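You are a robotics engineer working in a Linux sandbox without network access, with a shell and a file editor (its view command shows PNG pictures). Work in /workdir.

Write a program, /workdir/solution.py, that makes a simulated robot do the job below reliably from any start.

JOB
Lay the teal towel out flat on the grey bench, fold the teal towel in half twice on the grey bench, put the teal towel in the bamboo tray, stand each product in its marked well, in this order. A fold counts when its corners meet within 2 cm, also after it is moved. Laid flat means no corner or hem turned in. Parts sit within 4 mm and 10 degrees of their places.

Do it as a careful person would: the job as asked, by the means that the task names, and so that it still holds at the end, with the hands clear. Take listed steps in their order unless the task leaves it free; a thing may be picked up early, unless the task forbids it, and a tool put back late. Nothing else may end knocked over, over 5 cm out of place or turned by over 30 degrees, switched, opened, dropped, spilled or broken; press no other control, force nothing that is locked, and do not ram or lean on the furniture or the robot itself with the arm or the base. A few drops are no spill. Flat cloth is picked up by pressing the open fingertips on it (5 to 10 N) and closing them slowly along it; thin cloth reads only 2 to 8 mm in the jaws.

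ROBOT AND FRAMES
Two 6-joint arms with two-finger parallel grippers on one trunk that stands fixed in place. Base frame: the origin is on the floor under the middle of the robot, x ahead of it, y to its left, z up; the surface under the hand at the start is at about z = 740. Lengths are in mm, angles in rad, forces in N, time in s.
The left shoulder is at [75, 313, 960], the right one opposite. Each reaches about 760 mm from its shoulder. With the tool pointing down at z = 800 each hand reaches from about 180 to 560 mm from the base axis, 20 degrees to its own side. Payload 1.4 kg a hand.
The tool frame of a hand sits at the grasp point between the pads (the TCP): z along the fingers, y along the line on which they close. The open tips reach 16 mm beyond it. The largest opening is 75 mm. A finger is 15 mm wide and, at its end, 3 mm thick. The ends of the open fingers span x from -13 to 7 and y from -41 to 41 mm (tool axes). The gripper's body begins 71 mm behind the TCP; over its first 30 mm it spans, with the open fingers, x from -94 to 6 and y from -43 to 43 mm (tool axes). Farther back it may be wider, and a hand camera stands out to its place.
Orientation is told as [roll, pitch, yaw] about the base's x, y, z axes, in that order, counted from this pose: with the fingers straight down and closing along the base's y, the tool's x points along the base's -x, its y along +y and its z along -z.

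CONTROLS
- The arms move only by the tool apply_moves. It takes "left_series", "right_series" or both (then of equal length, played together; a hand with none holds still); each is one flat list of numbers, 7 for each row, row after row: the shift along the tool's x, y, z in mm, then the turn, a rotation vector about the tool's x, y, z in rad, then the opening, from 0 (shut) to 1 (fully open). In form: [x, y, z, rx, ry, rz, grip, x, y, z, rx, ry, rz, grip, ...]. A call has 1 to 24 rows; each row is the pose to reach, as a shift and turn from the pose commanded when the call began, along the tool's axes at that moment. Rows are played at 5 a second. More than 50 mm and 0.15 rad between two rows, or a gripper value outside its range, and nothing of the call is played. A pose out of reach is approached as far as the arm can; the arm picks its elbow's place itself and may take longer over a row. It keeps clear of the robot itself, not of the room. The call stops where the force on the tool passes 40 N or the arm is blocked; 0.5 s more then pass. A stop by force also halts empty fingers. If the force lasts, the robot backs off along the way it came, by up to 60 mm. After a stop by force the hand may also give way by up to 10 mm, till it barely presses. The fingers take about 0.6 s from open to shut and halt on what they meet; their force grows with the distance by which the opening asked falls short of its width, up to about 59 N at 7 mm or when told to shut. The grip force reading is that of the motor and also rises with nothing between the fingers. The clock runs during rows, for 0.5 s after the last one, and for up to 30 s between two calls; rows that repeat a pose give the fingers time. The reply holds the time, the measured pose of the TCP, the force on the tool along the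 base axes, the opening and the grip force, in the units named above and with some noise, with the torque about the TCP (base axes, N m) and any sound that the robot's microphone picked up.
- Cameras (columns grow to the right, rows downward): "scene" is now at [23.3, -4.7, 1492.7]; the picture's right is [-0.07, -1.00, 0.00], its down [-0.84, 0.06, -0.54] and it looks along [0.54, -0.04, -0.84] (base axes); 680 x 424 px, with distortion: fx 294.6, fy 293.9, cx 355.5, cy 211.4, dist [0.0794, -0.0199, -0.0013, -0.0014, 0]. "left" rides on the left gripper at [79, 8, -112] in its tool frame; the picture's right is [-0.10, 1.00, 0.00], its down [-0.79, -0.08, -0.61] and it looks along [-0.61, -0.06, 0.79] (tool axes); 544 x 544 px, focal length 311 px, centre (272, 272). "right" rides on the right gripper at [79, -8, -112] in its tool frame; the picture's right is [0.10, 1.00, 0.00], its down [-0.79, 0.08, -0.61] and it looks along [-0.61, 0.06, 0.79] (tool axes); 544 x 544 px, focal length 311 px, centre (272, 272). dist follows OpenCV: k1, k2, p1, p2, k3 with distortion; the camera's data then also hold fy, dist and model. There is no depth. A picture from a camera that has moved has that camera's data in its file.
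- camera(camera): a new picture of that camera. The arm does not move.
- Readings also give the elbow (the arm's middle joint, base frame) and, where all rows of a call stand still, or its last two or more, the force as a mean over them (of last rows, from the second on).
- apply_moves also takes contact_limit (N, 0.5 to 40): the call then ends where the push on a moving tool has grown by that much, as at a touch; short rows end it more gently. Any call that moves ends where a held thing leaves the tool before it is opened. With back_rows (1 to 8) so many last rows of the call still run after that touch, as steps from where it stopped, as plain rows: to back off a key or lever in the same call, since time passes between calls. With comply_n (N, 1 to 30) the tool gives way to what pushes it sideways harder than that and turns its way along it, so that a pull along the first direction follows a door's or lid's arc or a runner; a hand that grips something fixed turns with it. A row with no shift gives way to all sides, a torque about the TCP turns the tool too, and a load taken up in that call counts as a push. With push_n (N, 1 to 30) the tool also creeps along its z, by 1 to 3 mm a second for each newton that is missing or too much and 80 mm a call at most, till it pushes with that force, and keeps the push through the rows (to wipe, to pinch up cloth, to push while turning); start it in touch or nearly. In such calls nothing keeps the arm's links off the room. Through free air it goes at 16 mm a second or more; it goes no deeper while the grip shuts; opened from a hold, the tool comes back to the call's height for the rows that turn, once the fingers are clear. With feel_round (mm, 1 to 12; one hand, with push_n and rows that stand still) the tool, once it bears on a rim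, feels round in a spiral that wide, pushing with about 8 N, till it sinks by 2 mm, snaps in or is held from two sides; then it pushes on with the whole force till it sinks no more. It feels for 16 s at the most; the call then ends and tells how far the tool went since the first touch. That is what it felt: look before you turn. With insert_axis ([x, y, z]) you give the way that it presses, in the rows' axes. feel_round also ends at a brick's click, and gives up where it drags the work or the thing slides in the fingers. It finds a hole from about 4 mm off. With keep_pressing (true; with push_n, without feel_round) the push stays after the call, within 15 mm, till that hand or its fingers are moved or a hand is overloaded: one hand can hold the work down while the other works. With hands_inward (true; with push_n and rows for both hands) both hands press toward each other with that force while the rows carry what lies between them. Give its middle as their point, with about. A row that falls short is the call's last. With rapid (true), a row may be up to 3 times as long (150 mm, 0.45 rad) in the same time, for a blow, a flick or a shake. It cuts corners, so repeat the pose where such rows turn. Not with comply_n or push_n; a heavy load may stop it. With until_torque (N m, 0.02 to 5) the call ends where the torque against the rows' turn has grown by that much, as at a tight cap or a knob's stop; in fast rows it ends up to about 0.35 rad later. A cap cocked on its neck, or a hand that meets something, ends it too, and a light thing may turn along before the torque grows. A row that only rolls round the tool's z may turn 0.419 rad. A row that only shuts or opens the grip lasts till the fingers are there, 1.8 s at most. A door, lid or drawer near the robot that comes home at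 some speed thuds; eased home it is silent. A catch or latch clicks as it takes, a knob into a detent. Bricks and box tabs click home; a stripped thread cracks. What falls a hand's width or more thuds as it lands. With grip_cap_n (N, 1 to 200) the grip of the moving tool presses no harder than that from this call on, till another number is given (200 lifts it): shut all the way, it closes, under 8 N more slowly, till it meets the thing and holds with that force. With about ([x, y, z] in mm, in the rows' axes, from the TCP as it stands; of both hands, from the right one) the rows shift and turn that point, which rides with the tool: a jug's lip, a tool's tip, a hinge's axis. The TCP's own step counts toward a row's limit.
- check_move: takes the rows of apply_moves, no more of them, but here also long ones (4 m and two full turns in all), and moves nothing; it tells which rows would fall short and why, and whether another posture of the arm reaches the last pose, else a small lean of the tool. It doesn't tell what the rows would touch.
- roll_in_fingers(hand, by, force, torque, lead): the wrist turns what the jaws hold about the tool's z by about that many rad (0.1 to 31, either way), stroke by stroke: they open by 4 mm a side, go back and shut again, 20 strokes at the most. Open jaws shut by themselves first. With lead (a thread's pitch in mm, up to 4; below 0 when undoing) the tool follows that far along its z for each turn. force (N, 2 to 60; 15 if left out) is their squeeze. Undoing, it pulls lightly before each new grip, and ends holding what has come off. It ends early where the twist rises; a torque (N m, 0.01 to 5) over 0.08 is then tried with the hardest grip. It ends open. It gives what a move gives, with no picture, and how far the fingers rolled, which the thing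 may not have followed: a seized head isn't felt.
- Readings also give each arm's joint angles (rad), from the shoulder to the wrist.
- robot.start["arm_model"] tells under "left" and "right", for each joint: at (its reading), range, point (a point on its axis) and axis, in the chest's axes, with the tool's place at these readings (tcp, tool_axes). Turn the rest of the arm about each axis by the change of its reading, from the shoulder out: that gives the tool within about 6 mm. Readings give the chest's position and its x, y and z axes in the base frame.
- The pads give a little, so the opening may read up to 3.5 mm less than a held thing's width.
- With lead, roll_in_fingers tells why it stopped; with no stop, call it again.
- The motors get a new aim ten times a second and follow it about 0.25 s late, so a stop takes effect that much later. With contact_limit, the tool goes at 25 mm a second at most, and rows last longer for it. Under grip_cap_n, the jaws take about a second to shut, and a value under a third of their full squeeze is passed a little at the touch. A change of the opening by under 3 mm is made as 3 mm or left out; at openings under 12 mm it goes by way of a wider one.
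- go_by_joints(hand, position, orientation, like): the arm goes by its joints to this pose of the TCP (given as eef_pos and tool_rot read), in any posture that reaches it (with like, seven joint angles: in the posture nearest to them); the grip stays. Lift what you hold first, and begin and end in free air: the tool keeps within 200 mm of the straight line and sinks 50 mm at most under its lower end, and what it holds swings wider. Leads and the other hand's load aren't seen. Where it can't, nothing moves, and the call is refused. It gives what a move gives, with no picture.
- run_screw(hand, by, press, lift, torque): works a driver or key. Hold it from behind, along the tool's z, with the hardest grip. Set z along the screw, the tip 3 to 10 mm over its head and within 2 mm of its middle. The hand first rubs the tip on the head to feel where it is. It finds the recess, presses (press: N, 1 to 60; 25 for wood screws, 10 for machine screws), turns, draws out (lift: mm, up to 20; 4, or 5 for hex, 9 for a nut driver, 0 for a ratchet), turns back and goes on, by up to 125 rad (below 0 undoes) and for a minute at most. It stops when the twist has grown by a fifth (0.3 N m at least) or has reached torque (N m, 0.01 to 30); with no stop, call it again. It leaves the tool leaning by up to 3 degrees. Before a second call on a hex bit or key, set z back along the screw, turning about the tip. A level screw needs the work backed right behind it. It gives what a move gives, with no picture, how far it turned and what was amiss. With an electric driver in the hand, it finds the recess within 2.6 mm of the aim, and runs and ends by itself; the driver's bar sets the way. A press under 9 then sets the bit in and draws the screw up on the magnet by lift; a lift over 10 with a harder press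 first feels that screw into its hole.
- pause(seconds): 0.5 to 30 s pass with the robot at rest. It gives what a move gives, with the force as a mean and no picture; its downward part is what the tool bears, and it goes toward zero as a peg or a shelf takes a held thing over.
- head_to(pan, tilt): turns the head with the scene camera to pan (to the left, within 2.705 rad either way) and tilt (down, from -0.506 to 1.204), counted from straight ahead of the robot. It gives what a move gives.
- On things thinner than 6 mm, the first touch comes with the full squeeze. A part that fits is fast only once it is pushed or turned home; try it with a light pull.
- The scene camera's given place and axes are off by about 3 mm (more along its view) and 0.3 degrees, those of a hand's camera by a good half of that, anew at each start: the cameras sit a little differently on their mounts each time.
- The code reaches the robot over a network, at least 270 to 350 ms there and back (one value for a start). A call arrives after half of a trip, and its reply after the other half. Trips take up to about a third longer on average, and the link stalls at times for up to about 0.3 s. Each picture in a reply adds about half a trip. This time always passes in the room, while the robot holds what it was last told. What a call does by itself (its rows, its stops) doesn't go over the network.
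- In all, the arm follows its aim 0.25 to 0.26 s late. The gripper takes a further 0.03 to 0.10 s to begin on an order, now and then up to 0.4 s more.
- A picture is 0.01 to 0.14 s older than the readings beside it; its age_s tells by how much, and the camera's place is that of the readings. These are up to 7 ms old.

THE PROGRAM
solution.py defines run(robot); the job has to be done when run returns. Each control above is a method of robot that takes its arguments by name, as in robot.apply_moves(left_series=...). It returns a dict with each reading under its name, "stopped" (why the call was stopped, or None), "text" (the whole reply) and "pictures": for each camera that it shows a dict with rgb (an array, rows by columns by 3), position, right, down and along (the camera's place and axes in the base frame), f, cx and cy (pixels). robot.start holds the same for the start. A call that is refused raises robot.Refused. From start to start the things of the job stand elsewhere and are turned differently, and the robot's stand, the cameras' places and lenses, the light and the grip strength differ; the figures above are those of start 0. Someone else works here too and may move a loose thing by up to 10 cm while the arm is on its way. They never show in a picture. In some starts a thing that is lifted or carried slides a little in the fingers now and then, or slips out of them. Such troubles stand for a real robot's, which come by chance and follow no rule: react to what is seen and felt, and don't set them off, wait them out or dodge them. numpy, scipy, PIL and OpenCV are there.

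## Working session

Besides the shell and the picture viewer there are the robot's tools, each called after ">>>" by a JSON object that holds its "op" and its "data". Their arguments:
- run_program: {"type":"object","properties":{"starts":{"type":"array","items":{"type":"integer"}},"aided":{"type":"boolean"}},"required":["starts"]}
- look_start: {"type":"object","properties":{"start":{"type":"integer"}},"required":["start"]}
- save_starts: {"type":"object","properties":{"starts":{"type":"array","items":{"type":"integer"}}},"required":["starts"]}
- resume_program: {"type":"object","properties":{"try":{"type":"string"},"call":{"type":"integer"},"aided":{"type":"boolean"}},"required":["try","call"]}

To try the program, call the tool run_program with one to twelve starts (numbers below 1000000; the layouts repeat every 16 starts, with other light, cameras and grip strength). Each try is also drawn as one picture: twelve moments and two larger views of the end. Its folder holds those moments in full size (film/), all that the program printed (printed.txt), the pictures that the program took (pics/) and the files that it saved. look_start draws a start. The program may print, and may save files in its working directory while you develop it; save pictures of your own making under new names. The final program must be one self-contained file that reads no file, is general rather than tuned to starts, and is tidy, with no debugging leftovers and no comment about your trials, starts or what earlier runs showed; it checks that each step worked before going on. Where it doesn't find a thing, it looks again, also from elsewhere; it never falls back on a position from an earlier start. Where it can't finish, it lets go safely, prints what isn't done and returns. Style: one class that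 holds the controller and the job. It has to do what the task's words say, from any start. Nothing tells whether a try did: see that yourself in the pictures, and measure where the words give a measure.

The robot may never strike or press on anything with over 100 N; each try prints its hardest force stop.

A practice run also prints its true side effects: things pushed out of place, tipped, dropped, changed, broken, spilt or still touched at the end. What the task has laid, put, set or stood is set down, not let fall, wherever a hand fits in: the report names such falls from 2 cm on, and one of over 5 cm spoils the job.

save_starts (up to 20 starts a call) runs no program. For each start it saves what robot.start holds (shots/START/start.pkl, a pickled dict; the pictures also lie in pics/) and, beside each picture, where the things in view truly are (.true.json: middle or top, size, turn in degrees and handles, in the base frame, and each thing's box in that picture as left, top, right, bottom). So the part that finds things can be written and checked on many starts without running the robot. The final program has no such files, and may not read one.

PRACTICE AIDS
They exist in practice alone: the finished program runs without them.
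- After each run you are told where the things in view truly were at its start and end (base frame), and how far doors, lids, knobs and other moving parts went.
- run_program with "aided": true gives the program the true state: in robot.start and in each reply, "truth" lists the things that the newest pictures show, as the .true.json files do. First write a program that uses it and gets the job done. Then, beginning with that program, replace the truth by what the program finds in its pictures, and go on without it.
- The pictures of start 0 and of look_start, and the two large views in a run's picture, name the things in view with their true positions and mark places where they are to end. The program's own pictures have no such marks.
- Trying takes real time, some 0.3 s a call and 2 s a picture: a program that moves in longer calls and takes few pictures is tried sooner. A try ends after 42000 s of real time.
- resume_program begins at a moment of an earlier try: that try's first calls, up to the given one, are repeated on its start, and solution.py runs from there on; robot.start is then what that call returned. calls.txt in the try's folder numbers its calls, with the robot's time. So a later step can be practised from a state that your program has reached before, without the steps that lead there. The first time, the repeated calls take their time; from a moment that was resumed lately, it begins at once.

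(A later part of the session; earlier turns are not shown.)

```bash
cd /workdir; grep -h -E "^NOTE" runs/058_start{4,5,6,9}/out.txt | sed -E 's/ +/ /g' | cut -c1-200 | head -50
```

```text
NOTE mask foot [-0.4 -0.5 41.2] true [-3.4 0.8 41. ] ERR [ 0.8 -1. 0.1] tilt 6.1 6 held [6.6 2. 8.6] 0.92 [ 0. -0. -0.2] [ 0. -0.2 -0. ] [644.4 180.7 169.7]
NOTE mask foot [ 0.9 1. 18.6] true [-3.4 0.8 19. ] ERR [ 2.1 0.6 -0.5] tilt 6.1 6 held [6.5 0.8 8.8] 0.87 [-0. -0. -0.1] [-0. -0.1 -0. ] [643.7 179.5 169.7]
NOTE cleanser foot [-4.1 -0.8 40.2] true [-3.5 -0.2 40. ] ERR [ 0.2 -1. 0.2] tilt 1.1 2 held [10.5 -0.4 8. ] 0.97 [ 0. -0. -0.9] [ 0.1 -0.1 -0. ] [643.5 180.6 169.6]
NOTE cleanser foot [ 1.3 0.5 19.1] true [ 1.5 0.8 19. ] ERR [ 0.7 -0.5 0.1] tilt 1.3 2 held [10.5 -0.5 8.2] 0.93 [ 0. 0. -0.6] [-0.1 -0.1 -0. ] [644. 180.1 169.6]
NOTE cream foot [-1.8 3.4 44.5] true [-1.6 2.5 44. ] ERR [-0.3 0.8 0.5] tilt 0.1 1 held [6.4 0.1 9.8] 0.96 [-0. 0. 0.4] [-0. -0.1 -0. ] [643.6 178.7 169.5]
NOTE cream foot [-0.5 -0.5 20.1] true [-0.6 -1.5 20. ] ERR [0.2 0.9 0.1] tilt 0.3 1 held [6.5 0.1 9.7] 0.89 [-0. -0. 0.6] [-0. 0. -0.] [643.4 178. 169.4]
NOTE serum foot [-0.6 1. 45.7] true [ 0.1 0.4 45. ] ERR [-0.7 0.8 0.7] tilt 0.3 0 held [-0.9 -0.6 2.7] 0.98 [ 0. -0. 1.] [ 0.1 0.1 -0. ] [643.1 178.9 169.3]
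NOTE serum foot [-0.3 0.2 21.2] true [ 0.1 0.4 21. ] ERR [-0.4 -0. 0.2] tilt 0.3 1 held [-0.7 -0.3 2.7] 0.96 [-0. -0. 0.8] [ 0.2 0.1 -0. ] [643.3 178.8 169.3]
NOTE toner foot [-4.7 -1.7 40.7] true [-4.7 -1.4 40. ] ERR [ 0.5 -0.3 0.7] tilt 0.6 2 held [ 5.5 -0.1 8.8] 0.94 [ 0. -0. 0.5] [0. 0.1 0. ] [644.1 181.1 169.5]
NOTE toner foot [-0.9 -0.5 19.1] true [-0.7 -0.4 19. ] ERR [ 0.3 -0.2 0. ] tilt 0.8 1 held [ 5.7 -0.3 8.7] 0.86 [ 0. -0. 0.7] [0.2 0.2 0. ] [644.2 181.5 169.5]
NOTE eye gel foot [-1.9 0.7 45. ] true [-1.7 0.3 44. ] ERR [-0.1 0.3 1. ] tilt 0.2 0 held [-0.4 -0.4 3.7] 0.94 [-0. 0. 1.] [ 0. -0. 0.] [644.1 181. 169.6]
NOTE eye gel foot [-0.5 1.6 18.6] true [-0.7 0.3 18. ] ERR [0.3 1.2 0.6] tilt 0.3 0 held [ 0. -0.3 3.4] 0.95 [-0. 0. 0.8] [ 0. -0. 0.] [644. 180.1 169.5]
NOTE cleanser foot [ 0.6 3.6 40.5] true [ 0.2 3. 40. ] ERR [0.7 0.2 0.5] tilt 0.7 1 held [12.5 -1.3 10.2] 0.9 [-0. -0. -0.3] [ 0.1 -0.2 -0. ] [673.6 195.4 146.2]
NOTE cleanser foot [ 0.4 -0.6 21.3] true [ 0.2 -1. 22. ] ERR [ 0.3 -0. -0.7] tilt 0.6 1 held [11.5 -0.5 9.7] 0.89 [-0. -0. -0.4] [ 0.1 -0.3 -0. ] [673.1 195.1 146.2]
NOTE mask foot [ 0.5 -2.5 43. ] true [-2.7 -3.2 43. ] ERR [ 0.6 1.1 -0.2] tilt 7.1 7 held [9.6 0.2 8. ] 0.84 [-0. 0. 0.2] [ 0. -0.2 -0. ] [673.9 196.6 146.3]
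NOTE mask foot [-0.3 -0.9 20.7] true [-2.7 -1.2 21. ] ERR [-0.1 0.8 -0.5] tilt 7.0 7 held [9.5 0.2 8.1] 0.8 [-0. -0. 0.6] [ 0.1 -0.2 -0. ] [673.7 196.6 146.5]
NOTE eye gel foot [-2.8 -4.1 46.8] true [-2.3 -3.9 46. ] ERR [-0.6 -0.2 0.8] tilt 0.3 0 held [ 0.3 -0.3 3.1] 0.96 [-0. -0. 0.4] [-0. -0. -0.] [674.6 196.1 146.4]
NOTE eye gel foot [ 1.3 0.4 20.4] true [ 1.7 0.1 20. ] ERR [-0.6 0.2 0.4] tilt 0.5 0 held [ 0.4 -0.2 3.2] 0.89 [ 0. -0. -0.] [-0. -0.1 -0. ] [674.2 196.1 146.5]
NOTE cream foot [ 1.6 -0.2 45.8] true [ 2. -1. 46.] ERR [-0.4 0.9 -0.2] tilt 0.1 1 held [5.4 0. 7.8] 0.91 [0. 0. 0.4] [ 0.1 -0.1 -0. ] [673.8 194.8 146.3]
NOTE cream foot [ 0.8 -0. 17.7] true [ 2. -1. 17.] ERR [-1.2 1. 0.7] tilt 0.2 0 held [5.9 0.2 7.9] 0.86 [-0. -0. 0.2] [ 0. -0.1 -0. ] [673.9 195.4 146.2]
NOTE serum foot [ 1. 2.8 48.4] true [ 1.5 3.3 48. ] ERR [-0.7 -0.3 0.4] tilt 0.5 0 held [0.4 0.1 2.2] 0.94 [-0. 0. -0.2] [-0.1 -0.1 -0. ] [673.9 193.5 146.3]
NOTE serum foot [ 0.6 -0.4 19.6] true [ 1.5 0.3 19. ] ERR [-1.2 -0.4 0.6] tilt 0.5 0 held [0.2 0. 2.1] 0.9 [-0. 0. -0.6] [-0.1 -0.1 -0. ] [673.8 193.4 146.3]
NOTE toner foot [-2.4 -2.8 44.8] true [-2.1 -3.9 44. ] ERR [-0.4 0.8 0.8] tilt 0.4 2 held [7.7 0.6 6.9] 0.93 [-0. -0. 0.2] [ 0.1 0.1 -0. ] [674.1 196.7 146.4]
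NOTE toner foot [ 1. -1.5 21.3] true [ 0.9 -1.9 21. ] ERR [-0.1 0.2 0.3] tilt 0.5 2 held [7.3 0.5 7.2] 0.88 [-0. -0. -0.3] [ 0. -0.1 -0. ] [674. 196.8 146.5]
NOTE mask foot [ 0.5 0.5 42.2] true [-1.1 0.4 42. ] ERR [-0.9 0.6 0. ] tilt 7.0 6 held [ 9.6 -0.2 4.4] 0.88 [ 0. 0. -1.6] [ 0.1 -0.3 -0. ] [654. 151.7 155.1]
NOTE mask foot [-0.2 0.2 21.5] true [-2.1 0.4 21. ] ERR [-0.6 0.4 0.3] tilt 6.9 6 held [ 9.2 -0.1 4.5] 0.85 [-0. -0. -1.6] [ 0.1 -0.3 0. ] [654.3 150.9 154.8]
NOTE cleanser foot [-3.4 3.9 39.8] true [-3.8 3.8 40. ] ERR [ 1.1 0.1 -0.3] tilt 0.8 2 held [ 9.2 -0.3 8.6] 0.88 [ 0. 0. -1.7] [ 0.1 -0.1 -0. ] [654.1 150.1 154.5]
NOTE cleanser foot [ 0.1 1.1 20. ] true [ 0.2 0.8 20. ] ERR [ 0.8 0.3 -0. ] tilt 1.2 2 held [ 8.9 -0.5 8.5] 0.84 [ 0. 0. -1.6] [ 0. -0.1 -0. ] [653.7 149.1 154.7]
NOTE eye gel foot [-0.3 0.5 46.6] true [-0.1 0.3 46. ] ERR [-0.2 0.2 0.6] tilt 0.2 1 held [1.4 0.5 3.7] 0.96 [ 0. -0. -0.5] [-0. 0. -0.] [654.6 149.3 154.8]
NOTE eye gel foot [ 0.5 0.3 21. ] true [ 0.9 -0.7 20. ] ERR [-0.4 1.1 1. ] tilt 0.2 1 held [1.4 0.3 3.5] 0.96 [ 0. -0. -0.9] [-0. -0.1 -0. ] [654.8 149.1 154.8]
NOTE cream foot [ 2.3 -0.5 44.8] true [ 1.9 0.3 45. ] ERR [ 0.4 -0.8 -0.2] tilt 0.1 1 held [ 6.8 -0.8 9.1] 0.93 [ 0. 0. -0.9] [ 0. 0.1 -0. ] [654.5 149.3 154.9]
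NOTE cream foot [-1.7 0.4 21. ] true [-2.1 1.3 21. ] ERR [ 0.3 -1. -0. ] tilt 0.2 1 held [ 7. -0.5 9.4] 0.89 [-0. 0. -1.3] [ 0. -0.2 0. ] [655.1 149. 154.8]
NOTE toner foot [-2.4 -1.4 41.5] true [-1.8 -0.3 41. ] ERR [-0.6 -1. 0.5] tilt 0.1 1 held [ 6. -0.4 8.5] 0.95 [ 0. -0. -1.5] [ 0.1 -0.1 -0. ] [655.2 152.2 155. ]
NOTE toner foot [-0. -0.1 19.6] true [ 0.2 0.7 20. ] ERR [-0.3 -0.7 -0.4] tilt 0.3 0 held [ 5.8 -0.4 8.5] 0.84 [-0. 0. -1.7] [ 0. -0.1 -0. ] [655.3 152. 155.1]
NOTE serum foot [ 0.5 3.3 46.3] true [ 1.2 3.7 46. ] ERR [-0.7 -0.3 0.3] tilt 0.1 1 held [ 0.7 -0.2 2.3] 0.93 [ 0. 0. -0.5] [0.1 0.1 0. ] [654.6 149.6 154.7]
NOTE serum foot [ 1.8 1.2 19.5] true [ 2.2 1.7 19. ] ERR [-0.5 -0.4 0.5] tilt 0.2 0 held [ 0.8 -0.2 2.3] 0.82 [ 0. 0. -0.7] [0.1 0.1 0. ] [654. 149.1 154.7]
NOTE eye gel foot [-1.5 -2. 47.9] true [-4.2 -1.5 47. ] ERR [-0.7 0.9 0.6] tilt 7.3 7 held [ 1.2 -0.1 1.7] 0.93 [ 0. 0. -1.6] [-0.2 -0.4 -0. ] [640.1 100.9 354.1]
NOTE eye gel foot [-0. 0.6 17.5] true [-3.2 1.5 17. ] ERR [-0.1 0.3 0.3] tilt 7.1 7 held [ 1.4 -0. 1.7] 0.89 [-0. -0. -1.8] [-0.1 -0.6 0. ] [640. 101.5 353.8]
NOTE serum foot [ 0.9 3.3 43.1] true [-1.7 2.6 42. ] ERR [-1.4 1.5 0.9] tilt 6.9 7 held [5.5 0.1 0.2] 0.95 [-0. 0. -0.4] [ 0.1 -0.3 -0. ] [639.8 99.1 354. ]
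NOTE serum foot [ 0.4 1.6 19.1] true [-2.7 0.6 19. ] ERR [-0.9 1.9 -0.2] tilt 7.2 7 held [ 5.2 -0.2 0.1] 0.91 [ 0. -0. -1.6] [-0. -0.5 0. ] [638.9 98.5 353.8]
NOTE cream foot [-2.8 0.2 43.9] true [-1.5 -0.2 43. ] ERR [-1.3 0.5 0.9] tilt 0.2 1 held [9.2 0.1 7.9] 0.91 [ 0. 0. -1.5] [-0.1 -0.1 0. ] [639.2 99.9 353.6]
NOTE cream foot [-0.1 -1.3 21.1] true [ 1.5 -1.2 21. ] ERR [-1.7 0.1 0.1] tilt 0.2 1 held [9.1 0.2 7.9] 0.9 [ 0. 0. -1.9] [-0.2 -0.2 0. ] [639.7 100.2 353.7]
NOTE mask foot [-0.9 -3.2 46.6] true [-1.9 -2.9 46. ] ERR [ 0.7 -0.2 0.6] tilt 0.5 0 held [3.3 0. 7.6] 0.95 [ 0. -0. -1.5] [-0. -0. 0.] [641.1 102.6 353.7]
NOTE mask foot [-0.6 0.5 20.1] true [-0.9 0.1 19. ] ERR [-0. 0.4 1.1] tilt 0.8 0 held [3.5 0.2 7.7] 0.94 [-0. -0. -1.7] [ 0. -0.1 -0. ] [640.9 102.8 353.8]
NOTE toner foot [ 0. 4.4 45.8] true [-1. 3.9 46. ] ERR [ 1.3 0.5 -0.2] tilt 0.4 0 held [ 3.2 -0. 4.2] 0.91 [ 0. 0. -1.1] [-0.3 0. 0. ] [640.6 98.5 353.6]
NOTE toner foot [-0.3 0.4 20.3] true [-1. -0.1 20. ] ERR [0.9 0.5 0.3] tilt 0.3 0 held [ 3.3 -0. 4.1] 0.94 [ 0. -0. -1.6] [-0.2 -0.2 0. ] [640.8 98.8 353.6]
NOTE cleanser foot [-3.5 1.4 42.4] true [-3.4 1.2 42. ] ERR [0.9 0.3 0.4] tilt 1.4 1 held [ 2.5 0.2 10.8] 0.94 [-0. -0. -0.8] [-0.1 -0. 0. ] [642.1 100.3 353.5]
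NOTE cleanser foot [ 0.6 -0.6 18.2] true [ 0.6 -0.8 18. ] ERR [1. 0.5 0.2] tilt 1.5 1 held [ 2.3 0.2 11.1] 0.93 [-0. 0. -1.6] [-0.1 -0.1 0. ] [641.8 100.7 353.5]
```

```bash
cd /workdir && wc -l src/*.py && cat src/a_head.py src/b_arm.py
```

```text
  290 src/a_head.py
  161 src/b_arm.py
  270 src/c_see.py
   79 src/d_towel.py
  119 src/d_wares.py
  314 src/e_cloth.py
   66 src/f_wares.py
  179 src/g_place.py
 1478 total
"""Lay the towel flat, fold it twice, put it in the tray and stand the products in the caddy.

Lengths are in mm and angles in degrees, unless a name or comment says otherwise. A pose is a pair
(position, rotation matrix) in the base frame. The job thinks in true poses: the arms' joint offsets
are measured with the cameras first, and every command and reading is corrected for them.
"""
from functools import cache
from itertools import product

import cv2
import numpy as np
from scipy.ndimage import gaussian_filter1d, minimum_filter1d
from scipy.spatial.transform import Rotation

HANDS = ("left", "right")
SIDE = {"left": 1, "right": -1}
UP = np.array([0.0, 0.0, 1.0])
TOOL_DOWN = np.diag([-1.0, 1.0, -1.0])
TIP = 16.0          # the fingertips reach this far beyond the TCP
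OPEN = 75.0
BENCH = 740.0
CLOTH = 745.0       # the top of one layer of towel
SAFE = 912.0        # from this height a hand and what it holds pass over the tallest product
DECK = (155, 865)   # the robot's own deck ends at this x and this z
TOWEL = 315.0
CADDY_TOP = 760.0
WELL_FLOOR = 747.0
WOOD = np.array([0.80, 0.56, 0.31])  # colours are relative to the bench's grey

# Balls (x, y, z, radius) in the tool frame that cover the camera, the wrist and the gripper's body.
BALLS = np.array([[92, 0, -115, 20], [-44, 0, -166, 42], [-44, 0, -110, 42],
                  [-5, 28, -80, 18], [-5, -28, -80, 18], [-85, 28, -80, 18], [-85, -28, -80, 18]])

# By the number of layers: where a corner is pinched (along and across), the opening, the fingers' roll, how much
# that grows as they close, and their least tilt.
PINCHES = {1: (19, 16, 42, 5, 0, 0), 2: (13, 17, 54, 8, 14, 35), 4: (18, 76, 66, 14, 22, 0)}
# By the number of layers and the hand: how far short of the near corner the hand lets go, and how far inwards.
# The first fold is laid a little askew, as the outer layer loses that much on its longer way round the second.
FOLDS = {1: {"right": (32, 10), "left": (31, -11)}, 2: {"right": (28, -6), "left": (28, -3)}}

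SPINS = range(-180, 180, 20)  # the grasps that are considered for a product
TILTS = (0, 10, 20, 30, 35, 40, 45, 50, 55, 60)
ANY_TILTS = range(-130, 131, 10)
TIGHT = -10         # the least clearance of a grasp that is tried
GRIP = 25           # N
# The hand camera's views of things near the left arm and far from it: distance, yaw, tilt and roll.
NEAR_VIEWS = [(260, 70, 20, 0), (260, 0, 20, 0), (260, -70, 20, 0)]
FAR_VIEWS = [(280, -60, 20, 30), (340, 0, 35, 0), (280, 60, 20, -30)]

# Each product's radius and height, the radius of its cap and the cap's colour.
SHAPES = {
    "cleanser": (16, 88, 11.2, (1.15, 1.10, 1.05)),
    "toner": (14, 80, 9.8, (1.15, 0.60, 0.80)),
    "serum": (12, 66, 8.4, (1.00, 0.48, 0.16)),
    "mask": (21, 42, 20.7, (0.42, 0.90, 0.58)),
    "cream": (18, 40, 17.7, (0.60, 0.38, 0.80)),
    "eye gel": (9.5, 56, 6.6, (0.33, 0.53, 0.85)),
}

# Each product's well in the caddy's frame (x, y, radius) and the colour of the well's label.
WELLS = {
    "cleanser": (-64, 38.3, 17.2, (1.12, 1.06, 1.00)),
    "toner": (0, 38.3, 15.2, (0.95, 0.42, 0.52)),
    "serum": (64, 38.3, 13.2, (0.95, 0.40, 0.12)),
    "mask": (-64, -23.9, 22.2, (0.35, 0.75, 0.45)),
    "cream": (0, -23.9, 19.2, (0.60, 0.37, 0.72)),
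    "eye gel": (64, -23.9, 10.7, (0.30, 0.45, 0.75)),
}


# ------------------------------------------------------------------ geometry

def heading(angle):
    return np.array([np.cos(np.radians(angle)), np.sin(np.radians(angle)), 0.0])


def bearing(v):
    return np.degrees(np.arctan2(v[1], v[0]))


def unit(v):
    return v / np.maximum(np.linalg.norm(v, axis=-1, keepdims=True), 1e-9)


def at_height(p, z):
    return np.array([p[0], p[1], z], float)


def turn(vector):
    return Rotation.from_rotvec(vector).as_matrix()


def rotvec(R):
    return Rotation.from_matrix(R).as_rotvec()


def swing(a, b):
    """The least rotation that takes the direction a to b."""
    return turn(unit(np.cross(a, b)) * np.arccos(np.clip(unit(a) @ unit(b), -1, 1)))


def wrapped(angle):
    return (angle + 180) % 360 - 180


def facing(yaw=0.0, tilt=0.0, roll=0.0):
    """A tool orientation. With a positive tilt the fingers point towards yaw, away from the camera."""
    return Rotation.from_euler("ZYX", [yaw, -tilt, roll], degrees=True).as_matrix() @ TOOL_DOWN


def leaning(R, towards, angle):
    """R with the fingers swung by angle towards a bearing."""
    return turn(np.radians(angle) * heading(towards - 90)) @ R


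def by_tips(p, R):
    """The pose that puts the middle of the fingertips at p."""
    return np.asarray(p, float) - TIP * R[:, 2], R


def in_base(tool, held):
    """A product's pose in the base frame, from the tool's pose and its own in the tool's frame."""
    p, R = tool
    return np.r_[p + R @ held[:3], R @ held[3:]]


def in_tool(tool, pose):
    p, R = tool
    return np.r_[(pose[:3] - p) @ R, pose[3:] @ R]


def arm_base(hand):
    return np.array([60.0, 300.0 * SIDE[hand], 960.0])


def arm_joints(hand, p, R):
    """A point on each joint's axis, the axes, the share of each of the arm's ten errors (six offsets and
    four gains) in each joint's angle, and the angle that is left to the nearest joint limit."""
    base = arm_base(hand)
    wrist = p - 166.5 * R[:, 2] - 44.3 * R[:, 0]
    out = heading(bearing(wrist - base))
    across = np.cross(UP, out)
    pitch = np.arctan2(R[:, 2] @ out, R[2, 2]) % (2 * np.pi)
    link = out * np.sin(pitch) + UP * np.cos(pitch)
    shoulder, knuckle = base + 20 * out, wrist - 73.8 * link
    span = knuckle - shoulder
    bend = np.arccos(np.clip((span @ span - 264 ** 2 - 252.2 ** 2) / (2 * 264 * 252.2), -1, 1))
    lift = np.arctan2(span @ out, span[2]) - np.arctan2(252.2 * np.sin(bend), 264 + 252.2 * np.cos(bend))
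    elbow = shoulder + 264 * (out * np.sin(lift) + UP * np.cos(lift))
    normal = np.cross(across, link)
    roll = np.arctan2(R[:, 0] @ np.cross(R[:, 2], normal), R[:, 0] @ normal)
    spare = min(1.536 - abs(pitch - lift - bend - 0.24), 2.06 - abs(roll), 2.8 - bend,
                (510 - np.linalg.norm(span)) / 150)
    gains = np.eye(6, 4) * [np.arctan2(out[1], out[0]), lift - 0.6, bend - 1.5, pitch - lift - bend - 0.8]
    return (np.array([base, shoulder, elbow, knuckle, wrist, wrist]),
            np.array([UP, across, across, across, -normal, R[:, 2]]), np.c_[np.eye(6), gains], np.degrees(spare))


def wrist_balls(hand, p, R):
    """Balls (x, y, z, radius) that cover the hand, the wrist and its motors."""
    pivots, axes, _, _ = arm_joints(hand, p, R)
    return np.r_[np.c_[BALLS[:, :3] @ R.T + p, BALLS[:, 3]],
                 [[*(pivots[4] + 72 * axes[4]), 40], [*pivots[3], 45], [*(0.7 * pivots[3] + 0.3 * pivots[2]), 40]]]


def hand_balls(opening):
    """Balls (x, y, z, radius) in the tool frame that cover the hand closely; the fingers' ends come first."""
    fingers = [(x, side * (opening / 2 + y), z, 2) for z, thick, back in
               ((15, 2, -7), (0, 6, -22), (-16, 11, -40), (-32, 17, -59), (-50, 25, -80), (-70, 25, -80))
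               for side in (-1, 1) for x in (5, back / 2, back) for y in (1, thick)]
    body = [(x, y, z, 12) for x in (-6, -44, -82) for y in (-31, -10, 10, 31) for z in (-83, -105)]
    return np.r_[fingers, body, [(x, 0, -108, 12) for x in (15, 35, 55)], BALLS[:3]]


def project(view, points):
    """Pixels of points; points behind the camera land far outside the picture."""
    x, y, z = np.moveaxis((np.asarray(points, float) - view["eye"]) @ view["axes"], -1, 0)
    x, y = (np.where(z > 10, v / np.maximum(z, 10), 9).clip(-2, 2) for v in (x, y))
    k1, k2, p1, p2 = view["dist"][:4]
    r = x * x + y * y
    s = 1 + k1 * r + k2 * r * np.minimum(r, 2.5)
    return np.stack([x * s + 2 * p1 * x * y + p2 * (r + 2 * x * x),
                     y * s + 2 * p2 * x * y + p1 * (r + 2 * y * y)], -1) * view["focal"] + view["centre"]


def locate(view, pixels, z):
    """The points at height z that show at these pixels."""
    aim = (np.asarray(pixels, float) - view["centre"]) / view["focal"]
    ray = aim.copy()
    for _ in range(8):
        points = view["eye"] + 100 * np.concatenate([ray, np.ones_like(ray[..., :1])], -1) @ view["axes"].T
        ray += aim - (project(view, points) - view["centre"]) / view["focal"]
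    rays = points - view["eye"]
    return view["eye"] + rays * ((z - view["eye"][2]) / np.minimum(rays[..., 2], -1e-6))[..., None]


def sample(image, pixels, outside=0):
    """Image values at an array of pixels with two leading dimensions."""
    return cv2.remap(image, pixels.astype("f4"), None, cv2.INTER_LINEAR, borderValue=(outside,) * 3)


def ground(x0, x1, y0, y1, z, step):
    """A level grid of points: its columns run along x and its rows along y."""
    x, y = np.meshgrid(np.arange(x0, x1, step), np.arange(y0, y1, step))
    return np.dstack([x, y, np.full(x.shape, z)]).astype(float)


def placed(pose, points):
    """Points of a thing's own frame in the base frame; its pose is (x, y, yaw)."""
    return np.asarray(points, float) @ turn(np.radians(pose[2]) * UP).T + at_height(pose, 0)


# ------------------------------------------------------------------ edge models
# An edge model is a list of (candidates, normal, contrast, coarse). Of the candidate points the one that lies
# outermost in a picture makes the edge; contrast weighs the colour step that is met going along the normal.

def box_edges(half, profile, contrast, spacing, margin, coarse=True, centre=(0, 0), sides=(0, 90, 180, 270)):
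    edges = []
    for angle in sides:
        normal, along = heading(angle), heading(angle + 90)
        reach, length = abs(normal[:2] @ half), abs(along[:2] @ half) - margin
        for t in np.linspace(-length, length, max(3, int(2 * length / spacing))):
            points = [at_height(centre, z) + (reach + out) * normal + t * along for out, z in profile]
            edges.append(((points * 3)[:3], normal, contrast, coarse))
    return edges


def caddy_edges():
    edges = box_edges((100, 65), [(0, BENCH), (0, CADDY_TOP)], (-0.6, 0, 1), 8, 6)
    for x, y, radius, colour in WELLS.values():
        for normal in map(heading, range(0, 360, 12)):
            edges.append(([(x, y, CADDY_TOP) + radius * normal] * 3, normal, (1, 0.7, 0.3), False))
        edges += box_edges((25.2, 5.8), [(0, CADDY_TOP)], unit(WOOD - colour), 6, 3, False, (x, label_row(y)))
    return edges


def label_row(well_y):
    return 13.8 if well_y > 0 else -54.9


def product_model(name):
    """A product as seen from the side, with x across, y towards the camera and z along its axis from its middle:
    points on its edges, the edges' directions, the end face that each needs in view, and points in its cap."""
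    radius, height, cap, _ = SHAPES[name]
    top = height / 2
    edges = [((side * (radius if z < top - 21 else cap), 0, z), UP, 0)
             for side in (-1, 1) for z in np.r_[np.linspace(5 - top, top - 24, 5), top - 13, top - 5]]
    for angle in range(15, 360, 30):
        edges.append((cap * heading(angle) + top * UP, heading(angle + 90), angle > 180))
    for angle in range(30, 360, 60):
        edges.append(((radius - 0.7) * heading(angle) - top * UP, heading(angle + 90), -(angle > 180)))
    inside = [(x * cap, y * cap, top + z) for x, y, z in ((0, 0.3, -2), (-0.6, 0, -4), (0.6, 0, -4), (0, 1, -8))]
    return *(np.array(column, float) for column in zip(*edges)), np.array(inside)


def product_outline(name, pose, eye):
    """Points on a product's exact outline as seen from the eye, and the outline's normals there."""
    radius, height, cap, _ = SHAPES[name]
    axis = unit(pose[3:])
    across = unit(np.cross(eye - pose[:3], axis))
    towards = np.cross(axis, across)
    z = np.r_[3:height - 24:2, height - 11:height - 1:2][:, None]
    r = np.where(z < height - 24, radius, cap)
    sine = (r / ((eye - pose[:3]) @ towards)).clip(0, 1)
    normals = [sine * towards + side * np.sqrt(1 - sine ** 2) * across for side in (-1, 1)]
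    points = [pose[:3] + (z - height / 2) * axis + r * normal for normal in normals]
    angles = np.radians(np.arange(4, 360, 8))[:, None]
    out = np.cos(angles) * across + np.sin(angles) * towards
    for end, r, rounding in ((-axis, radius, 2.0), (axis, cap, 0.8)):
        rim = pose[:3] + (height / 2 - rounding) * end + (r - rounding) * out
        outermost = ((eye - rim) * out).sum(1) * ((eye - rim) @ end) < 0
        normal = unit(np.cross(np.cross(axis, out), eye - rim))
        normal *= np.sign((normal * (out + end)).sum(1, keepdims=True))
        points.append((rim + rounding * normal)[outermost])
        normals.append(normal[outermost])
    return np.concatenate(points), np.concatenate(normals)


def chroma(rgb):
    log = np.log(np.asarray(rgb, "f4") + 0.06)
    return log - log.mean(-1, keepdims=True)


EDGES = {name: [np.array(column) for column in zip(*edges)] for name, edges in {
    "bench": box_edges((425, 596), [(0, BENCH)], (-0.3, -0.3, -0.3), 12, 15),
    "tray": box_edges((120, 120), [(0, BENCH), (0, BENCH + 20), (-2, BENCH + 22)], (-0.6, 0, 1), 8, 16),
    "caddy": caddy_edges(),
}.items()}
FURNITURE = list(EDGES)


class Unfinished(Exception):
    """A step of the job can't be completed."""


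class Job:
    """The controller of the two arms and the job that it does."""

    def __init__(self, robot):
        self.robot = robot
        self.reading = robot.start
        self.errors = {hand: np.zeros(10) for hand in HANDS}  # of the joints' readings, see arm_joints
        self.mounts = {camera: np.zeros(6) for camera in HANDS + ("scene",)}
        self.sent = {hand: self.read_pose(hand) for hand in HANDS}  # the commanded poses, in the readings' terms
        self.opening = {hand: OPEN for hand in HANDS}
        self.things = {}    # name: (x, y, yaw)
        self.products = {}  # name: (foot, axis), as last seen
        self.lane = 0.0     # y of the middle of the free strip of bench in front of the robot

    # -------------------------------------------------------------- poses

    def read_pose(self, hand):
        angles = self.reading[hand + "_tool_rot"]
        return np.array(self.reading[hand + "_eef_pos"]), Rotation.from_euler("xyz", angles).as_matrix() @ TOOL_DOWN

    def true_pose(self, hand, p, R):
        """Where the tool truly is when it reads as (p, R)."""
        pivots, axes, shares, _ = arm_joints(hand, p, R)
        for pivot, twist in zip(pivots[::-1], turn(axes * (shares @ self.errors[hand])[:, None])[::-1]):
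            p, R = pivot + twist @ (p - pivot), twist @ R
        return p, R

    def as_read(self, hand, p, R):
        """How the tool reads when it truly is at (p, R)."""
        read_p, read_R = p, R
        for _ in range(4):
            true_p, true_R = self.true_pose(hand, read_p, read_R)
            read_p, read_R = read_p + p - true_p, turn(rotvec(R @ true_R.T @ read_R))
        return read_p, read_R

    def pose(self, hand):
        return self.true_pose(hand, *self.read_pose(hand))

    def aim(self, hand, shift=(0, 0, 0)):
        """The commanded pose, shifted."""
        p, R = self.true_pose(hand, *self.sent[hand])
        return p + shift, R

    def tips(self, hand):
        p, R = self.pose(hand)
        return p + TIP * R[:, 2]

    def gap(self, hand):
        return self.reading[hand + "_finger_gap"]

    def room(self, hand, p, R):
        """How well a pose keeps clear of the joint limits, the robot's deck and the bench; below zero it doesn't."""
        balls, radii = BALLS[:, :3] @ R.T + p, BALLS[:, 3]
        deck = np.maximum(balls[:, 0] - DECK[0], balls[:, 2] - DECK[1]) - radii
        return min(arm_joints(hand, *self.as_read(hand, p, R))[3], deck.min() / 2, (balls[:, 2] - radii - BENCH).min())

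    def eased(self, hand, tips, R):
        """The pose with the fingertips at tips and, of the orientations near R that have room, the nearest."""
        out = bearing(np.asarray(tips) - arm_base(hand))
        best = (-np.inf, None)
        for twist, lean in sorted(product((0, 6, -6, 12, -12, 20, -20), (0, 7, -7, 14, -14, 21, 28, 36, 45)),
                                  key=np.linalg.norm):
            pose = by_tips(tips, leaning(turn(np.radians(twist) * UP) @ R, out, lean))
            room = self.room(hand, *pose)
            if room > 3:
                return pose
            best = max(best, (room, pose), key=lambda option: option[0])
        return best[1]

    def station(self, spots):
        """Poses for the hands' (fingertips, orientation): eased, and leaning inwards if the wrists would meet."""
        for lean in range(0, 36, 5):
            middle = np.mean([tips for tips, _ in spots.values()], 0)
            poses = {hand: self.eased(hand, tips, leaning(R, bearing(middle - tips), lean))
                     for hand, (tips, R) in spots.items()}
            if len(poses) == 1:
                break
            a, b = (wrist_balls(hand, *self.as_read(hand, *pose)) for hand, pose in poses.items())
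            if (np.linalg.norm(a[:, None, :3] - b[:, :3], axis=2) - a[:, 3:] - b[:, 3]).min() > 35:
                break
        return poses

    # -------------------------------------------------------------- moving

    def play(self, rows, **options):
        """Play each hand's rows of (position, rotation, opening in mm). Tells whether they all ran."""
        for first in range(0, len(next(iter(rows.values()))), 24):
            series = {}
            for hand, own in rows.items():
                origin, frame = self.sent[hand]
                numbers = series[hand + "_series"] = []
                for p, R, self.opening[hand] in own[first:first + 24]:
                    p, R = self.sent[hand] = self.as_read(hand, p, R)
                    numbers += np.r_[(p - origin) @ frame, rotvec(frame.T @ R), self.opening[hand] / OPEN].tolist()
            self.reading = self.robot.apply_moves(**series, **options)
            ran = not self.reading["stopped"] and "out of reach" not in self.reading["text"]
            if not ran or "push_n" in options:
                self.sent.update({hand: self.read_pose(hand) for hand in rows})
            if not ran:
                return False
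        return True

    def move(self, paths, step=40, opening=None, rest=1, **options):
        """Move the hands together, each through its list of poses, in rows of at most step mm."""
        rows = {hand: [self.aim(hand)] for hand in paths}
        for poses in zip(*paths.values()):
            legs = {hand: (*rows[hand][-1], p - rows[hand][-1][0], rotvec(R @ rows[hand][-1][1].T))
                    for hand, (p, R) in zip(paths, poses)}
            count = 1 + int(max(max(np.linalg.norm(shift) / step, np.linalg.norm(twist) / 0.13)
                                for _, _, shift, twist in legs.values()))
            for hand, (p, R, shift, twist) in legs.items():
                rows[hand] += [(p + shift * i / count, turn(twist * i / count) @ R) for i in range(1, count + 1)]
        return self.play({hand: [(*pose, self.opening[hand] if opening is None else opening)
                                 for pose in own[1:] + own[-1:] * rest] for hand, own in rows.items()}, **options)

    def shift(self, hands, by, **options):
        return self.move({hand: [self.aim(hand, by)] for hand in hands}, **options)

    def carry(self, stations, **options):
        """Move through stations, each the (fingertips, orientation) of every hand that moves."""
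        poses = [self.station(spots) for spots in stations]
        return self.move({hand: [pose[hand] for pose in poses] for hand in poses[0]}, **options)

    def travel(self, poses, **options):
        """Take the hands to these poses by a way that passes over everything on the bench. Where the arms are
        stopped, they back away from the robot and from each other and try again."""
        for _ in range(3):
            stations = [{} for _ in range(6)]
            for hand, (p, R) in poses.items():
                start, start_R = self.aim(hand)
                start, end = start + TIP * start_R[:, 2], p + TIP * R[:, 2]
                for station, share in zip(stations, np.linspace(0, 1, 5)):
                    tips = start + share * (end - start)
                    station[hand] = (at_height(tips, max(tips[2], SAFE - TIP)),
                                     turn(share * rotvec(R @ start_R.T)) @ start_R)
                stations[-1][hand] = end, R
            if self.carry(stations, **options) or all(np.linalg.norm(self.pose(hand)[0] - p) < 20
                                                      for hand, (p, _) in poses.items()):
                return True
            for hand in poses:
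                ahead = np.clip(340 - self.pose(hand)[0][0], -30, 45)
                self.shift([hand], (ahead, 15 * SIDE[hand], 25), step=15)
        return False

    def easy(self, hand, p):
        """A comfortable pose at p."""
        out = p - arm_base(hand)
        return np.asarray(p, float), facing(bearing(out), np.clip((np.hypot(*out[:2]) - 380) / 5, 0, 60))

    def park(self, hands=HANDS):
        """Move the hands out of the scene camera's view of the bench."""
        places = {hand: np.array([260, 470 * SIDE[hand], 960]) for hand in hands}
        poses = {hand: (p, facing()) for hand, p in places.items() if np.linalg.norm(self.pose(hand)[0] - p) > 20}
        if poses:
            self.travel(poses, step=46)
```

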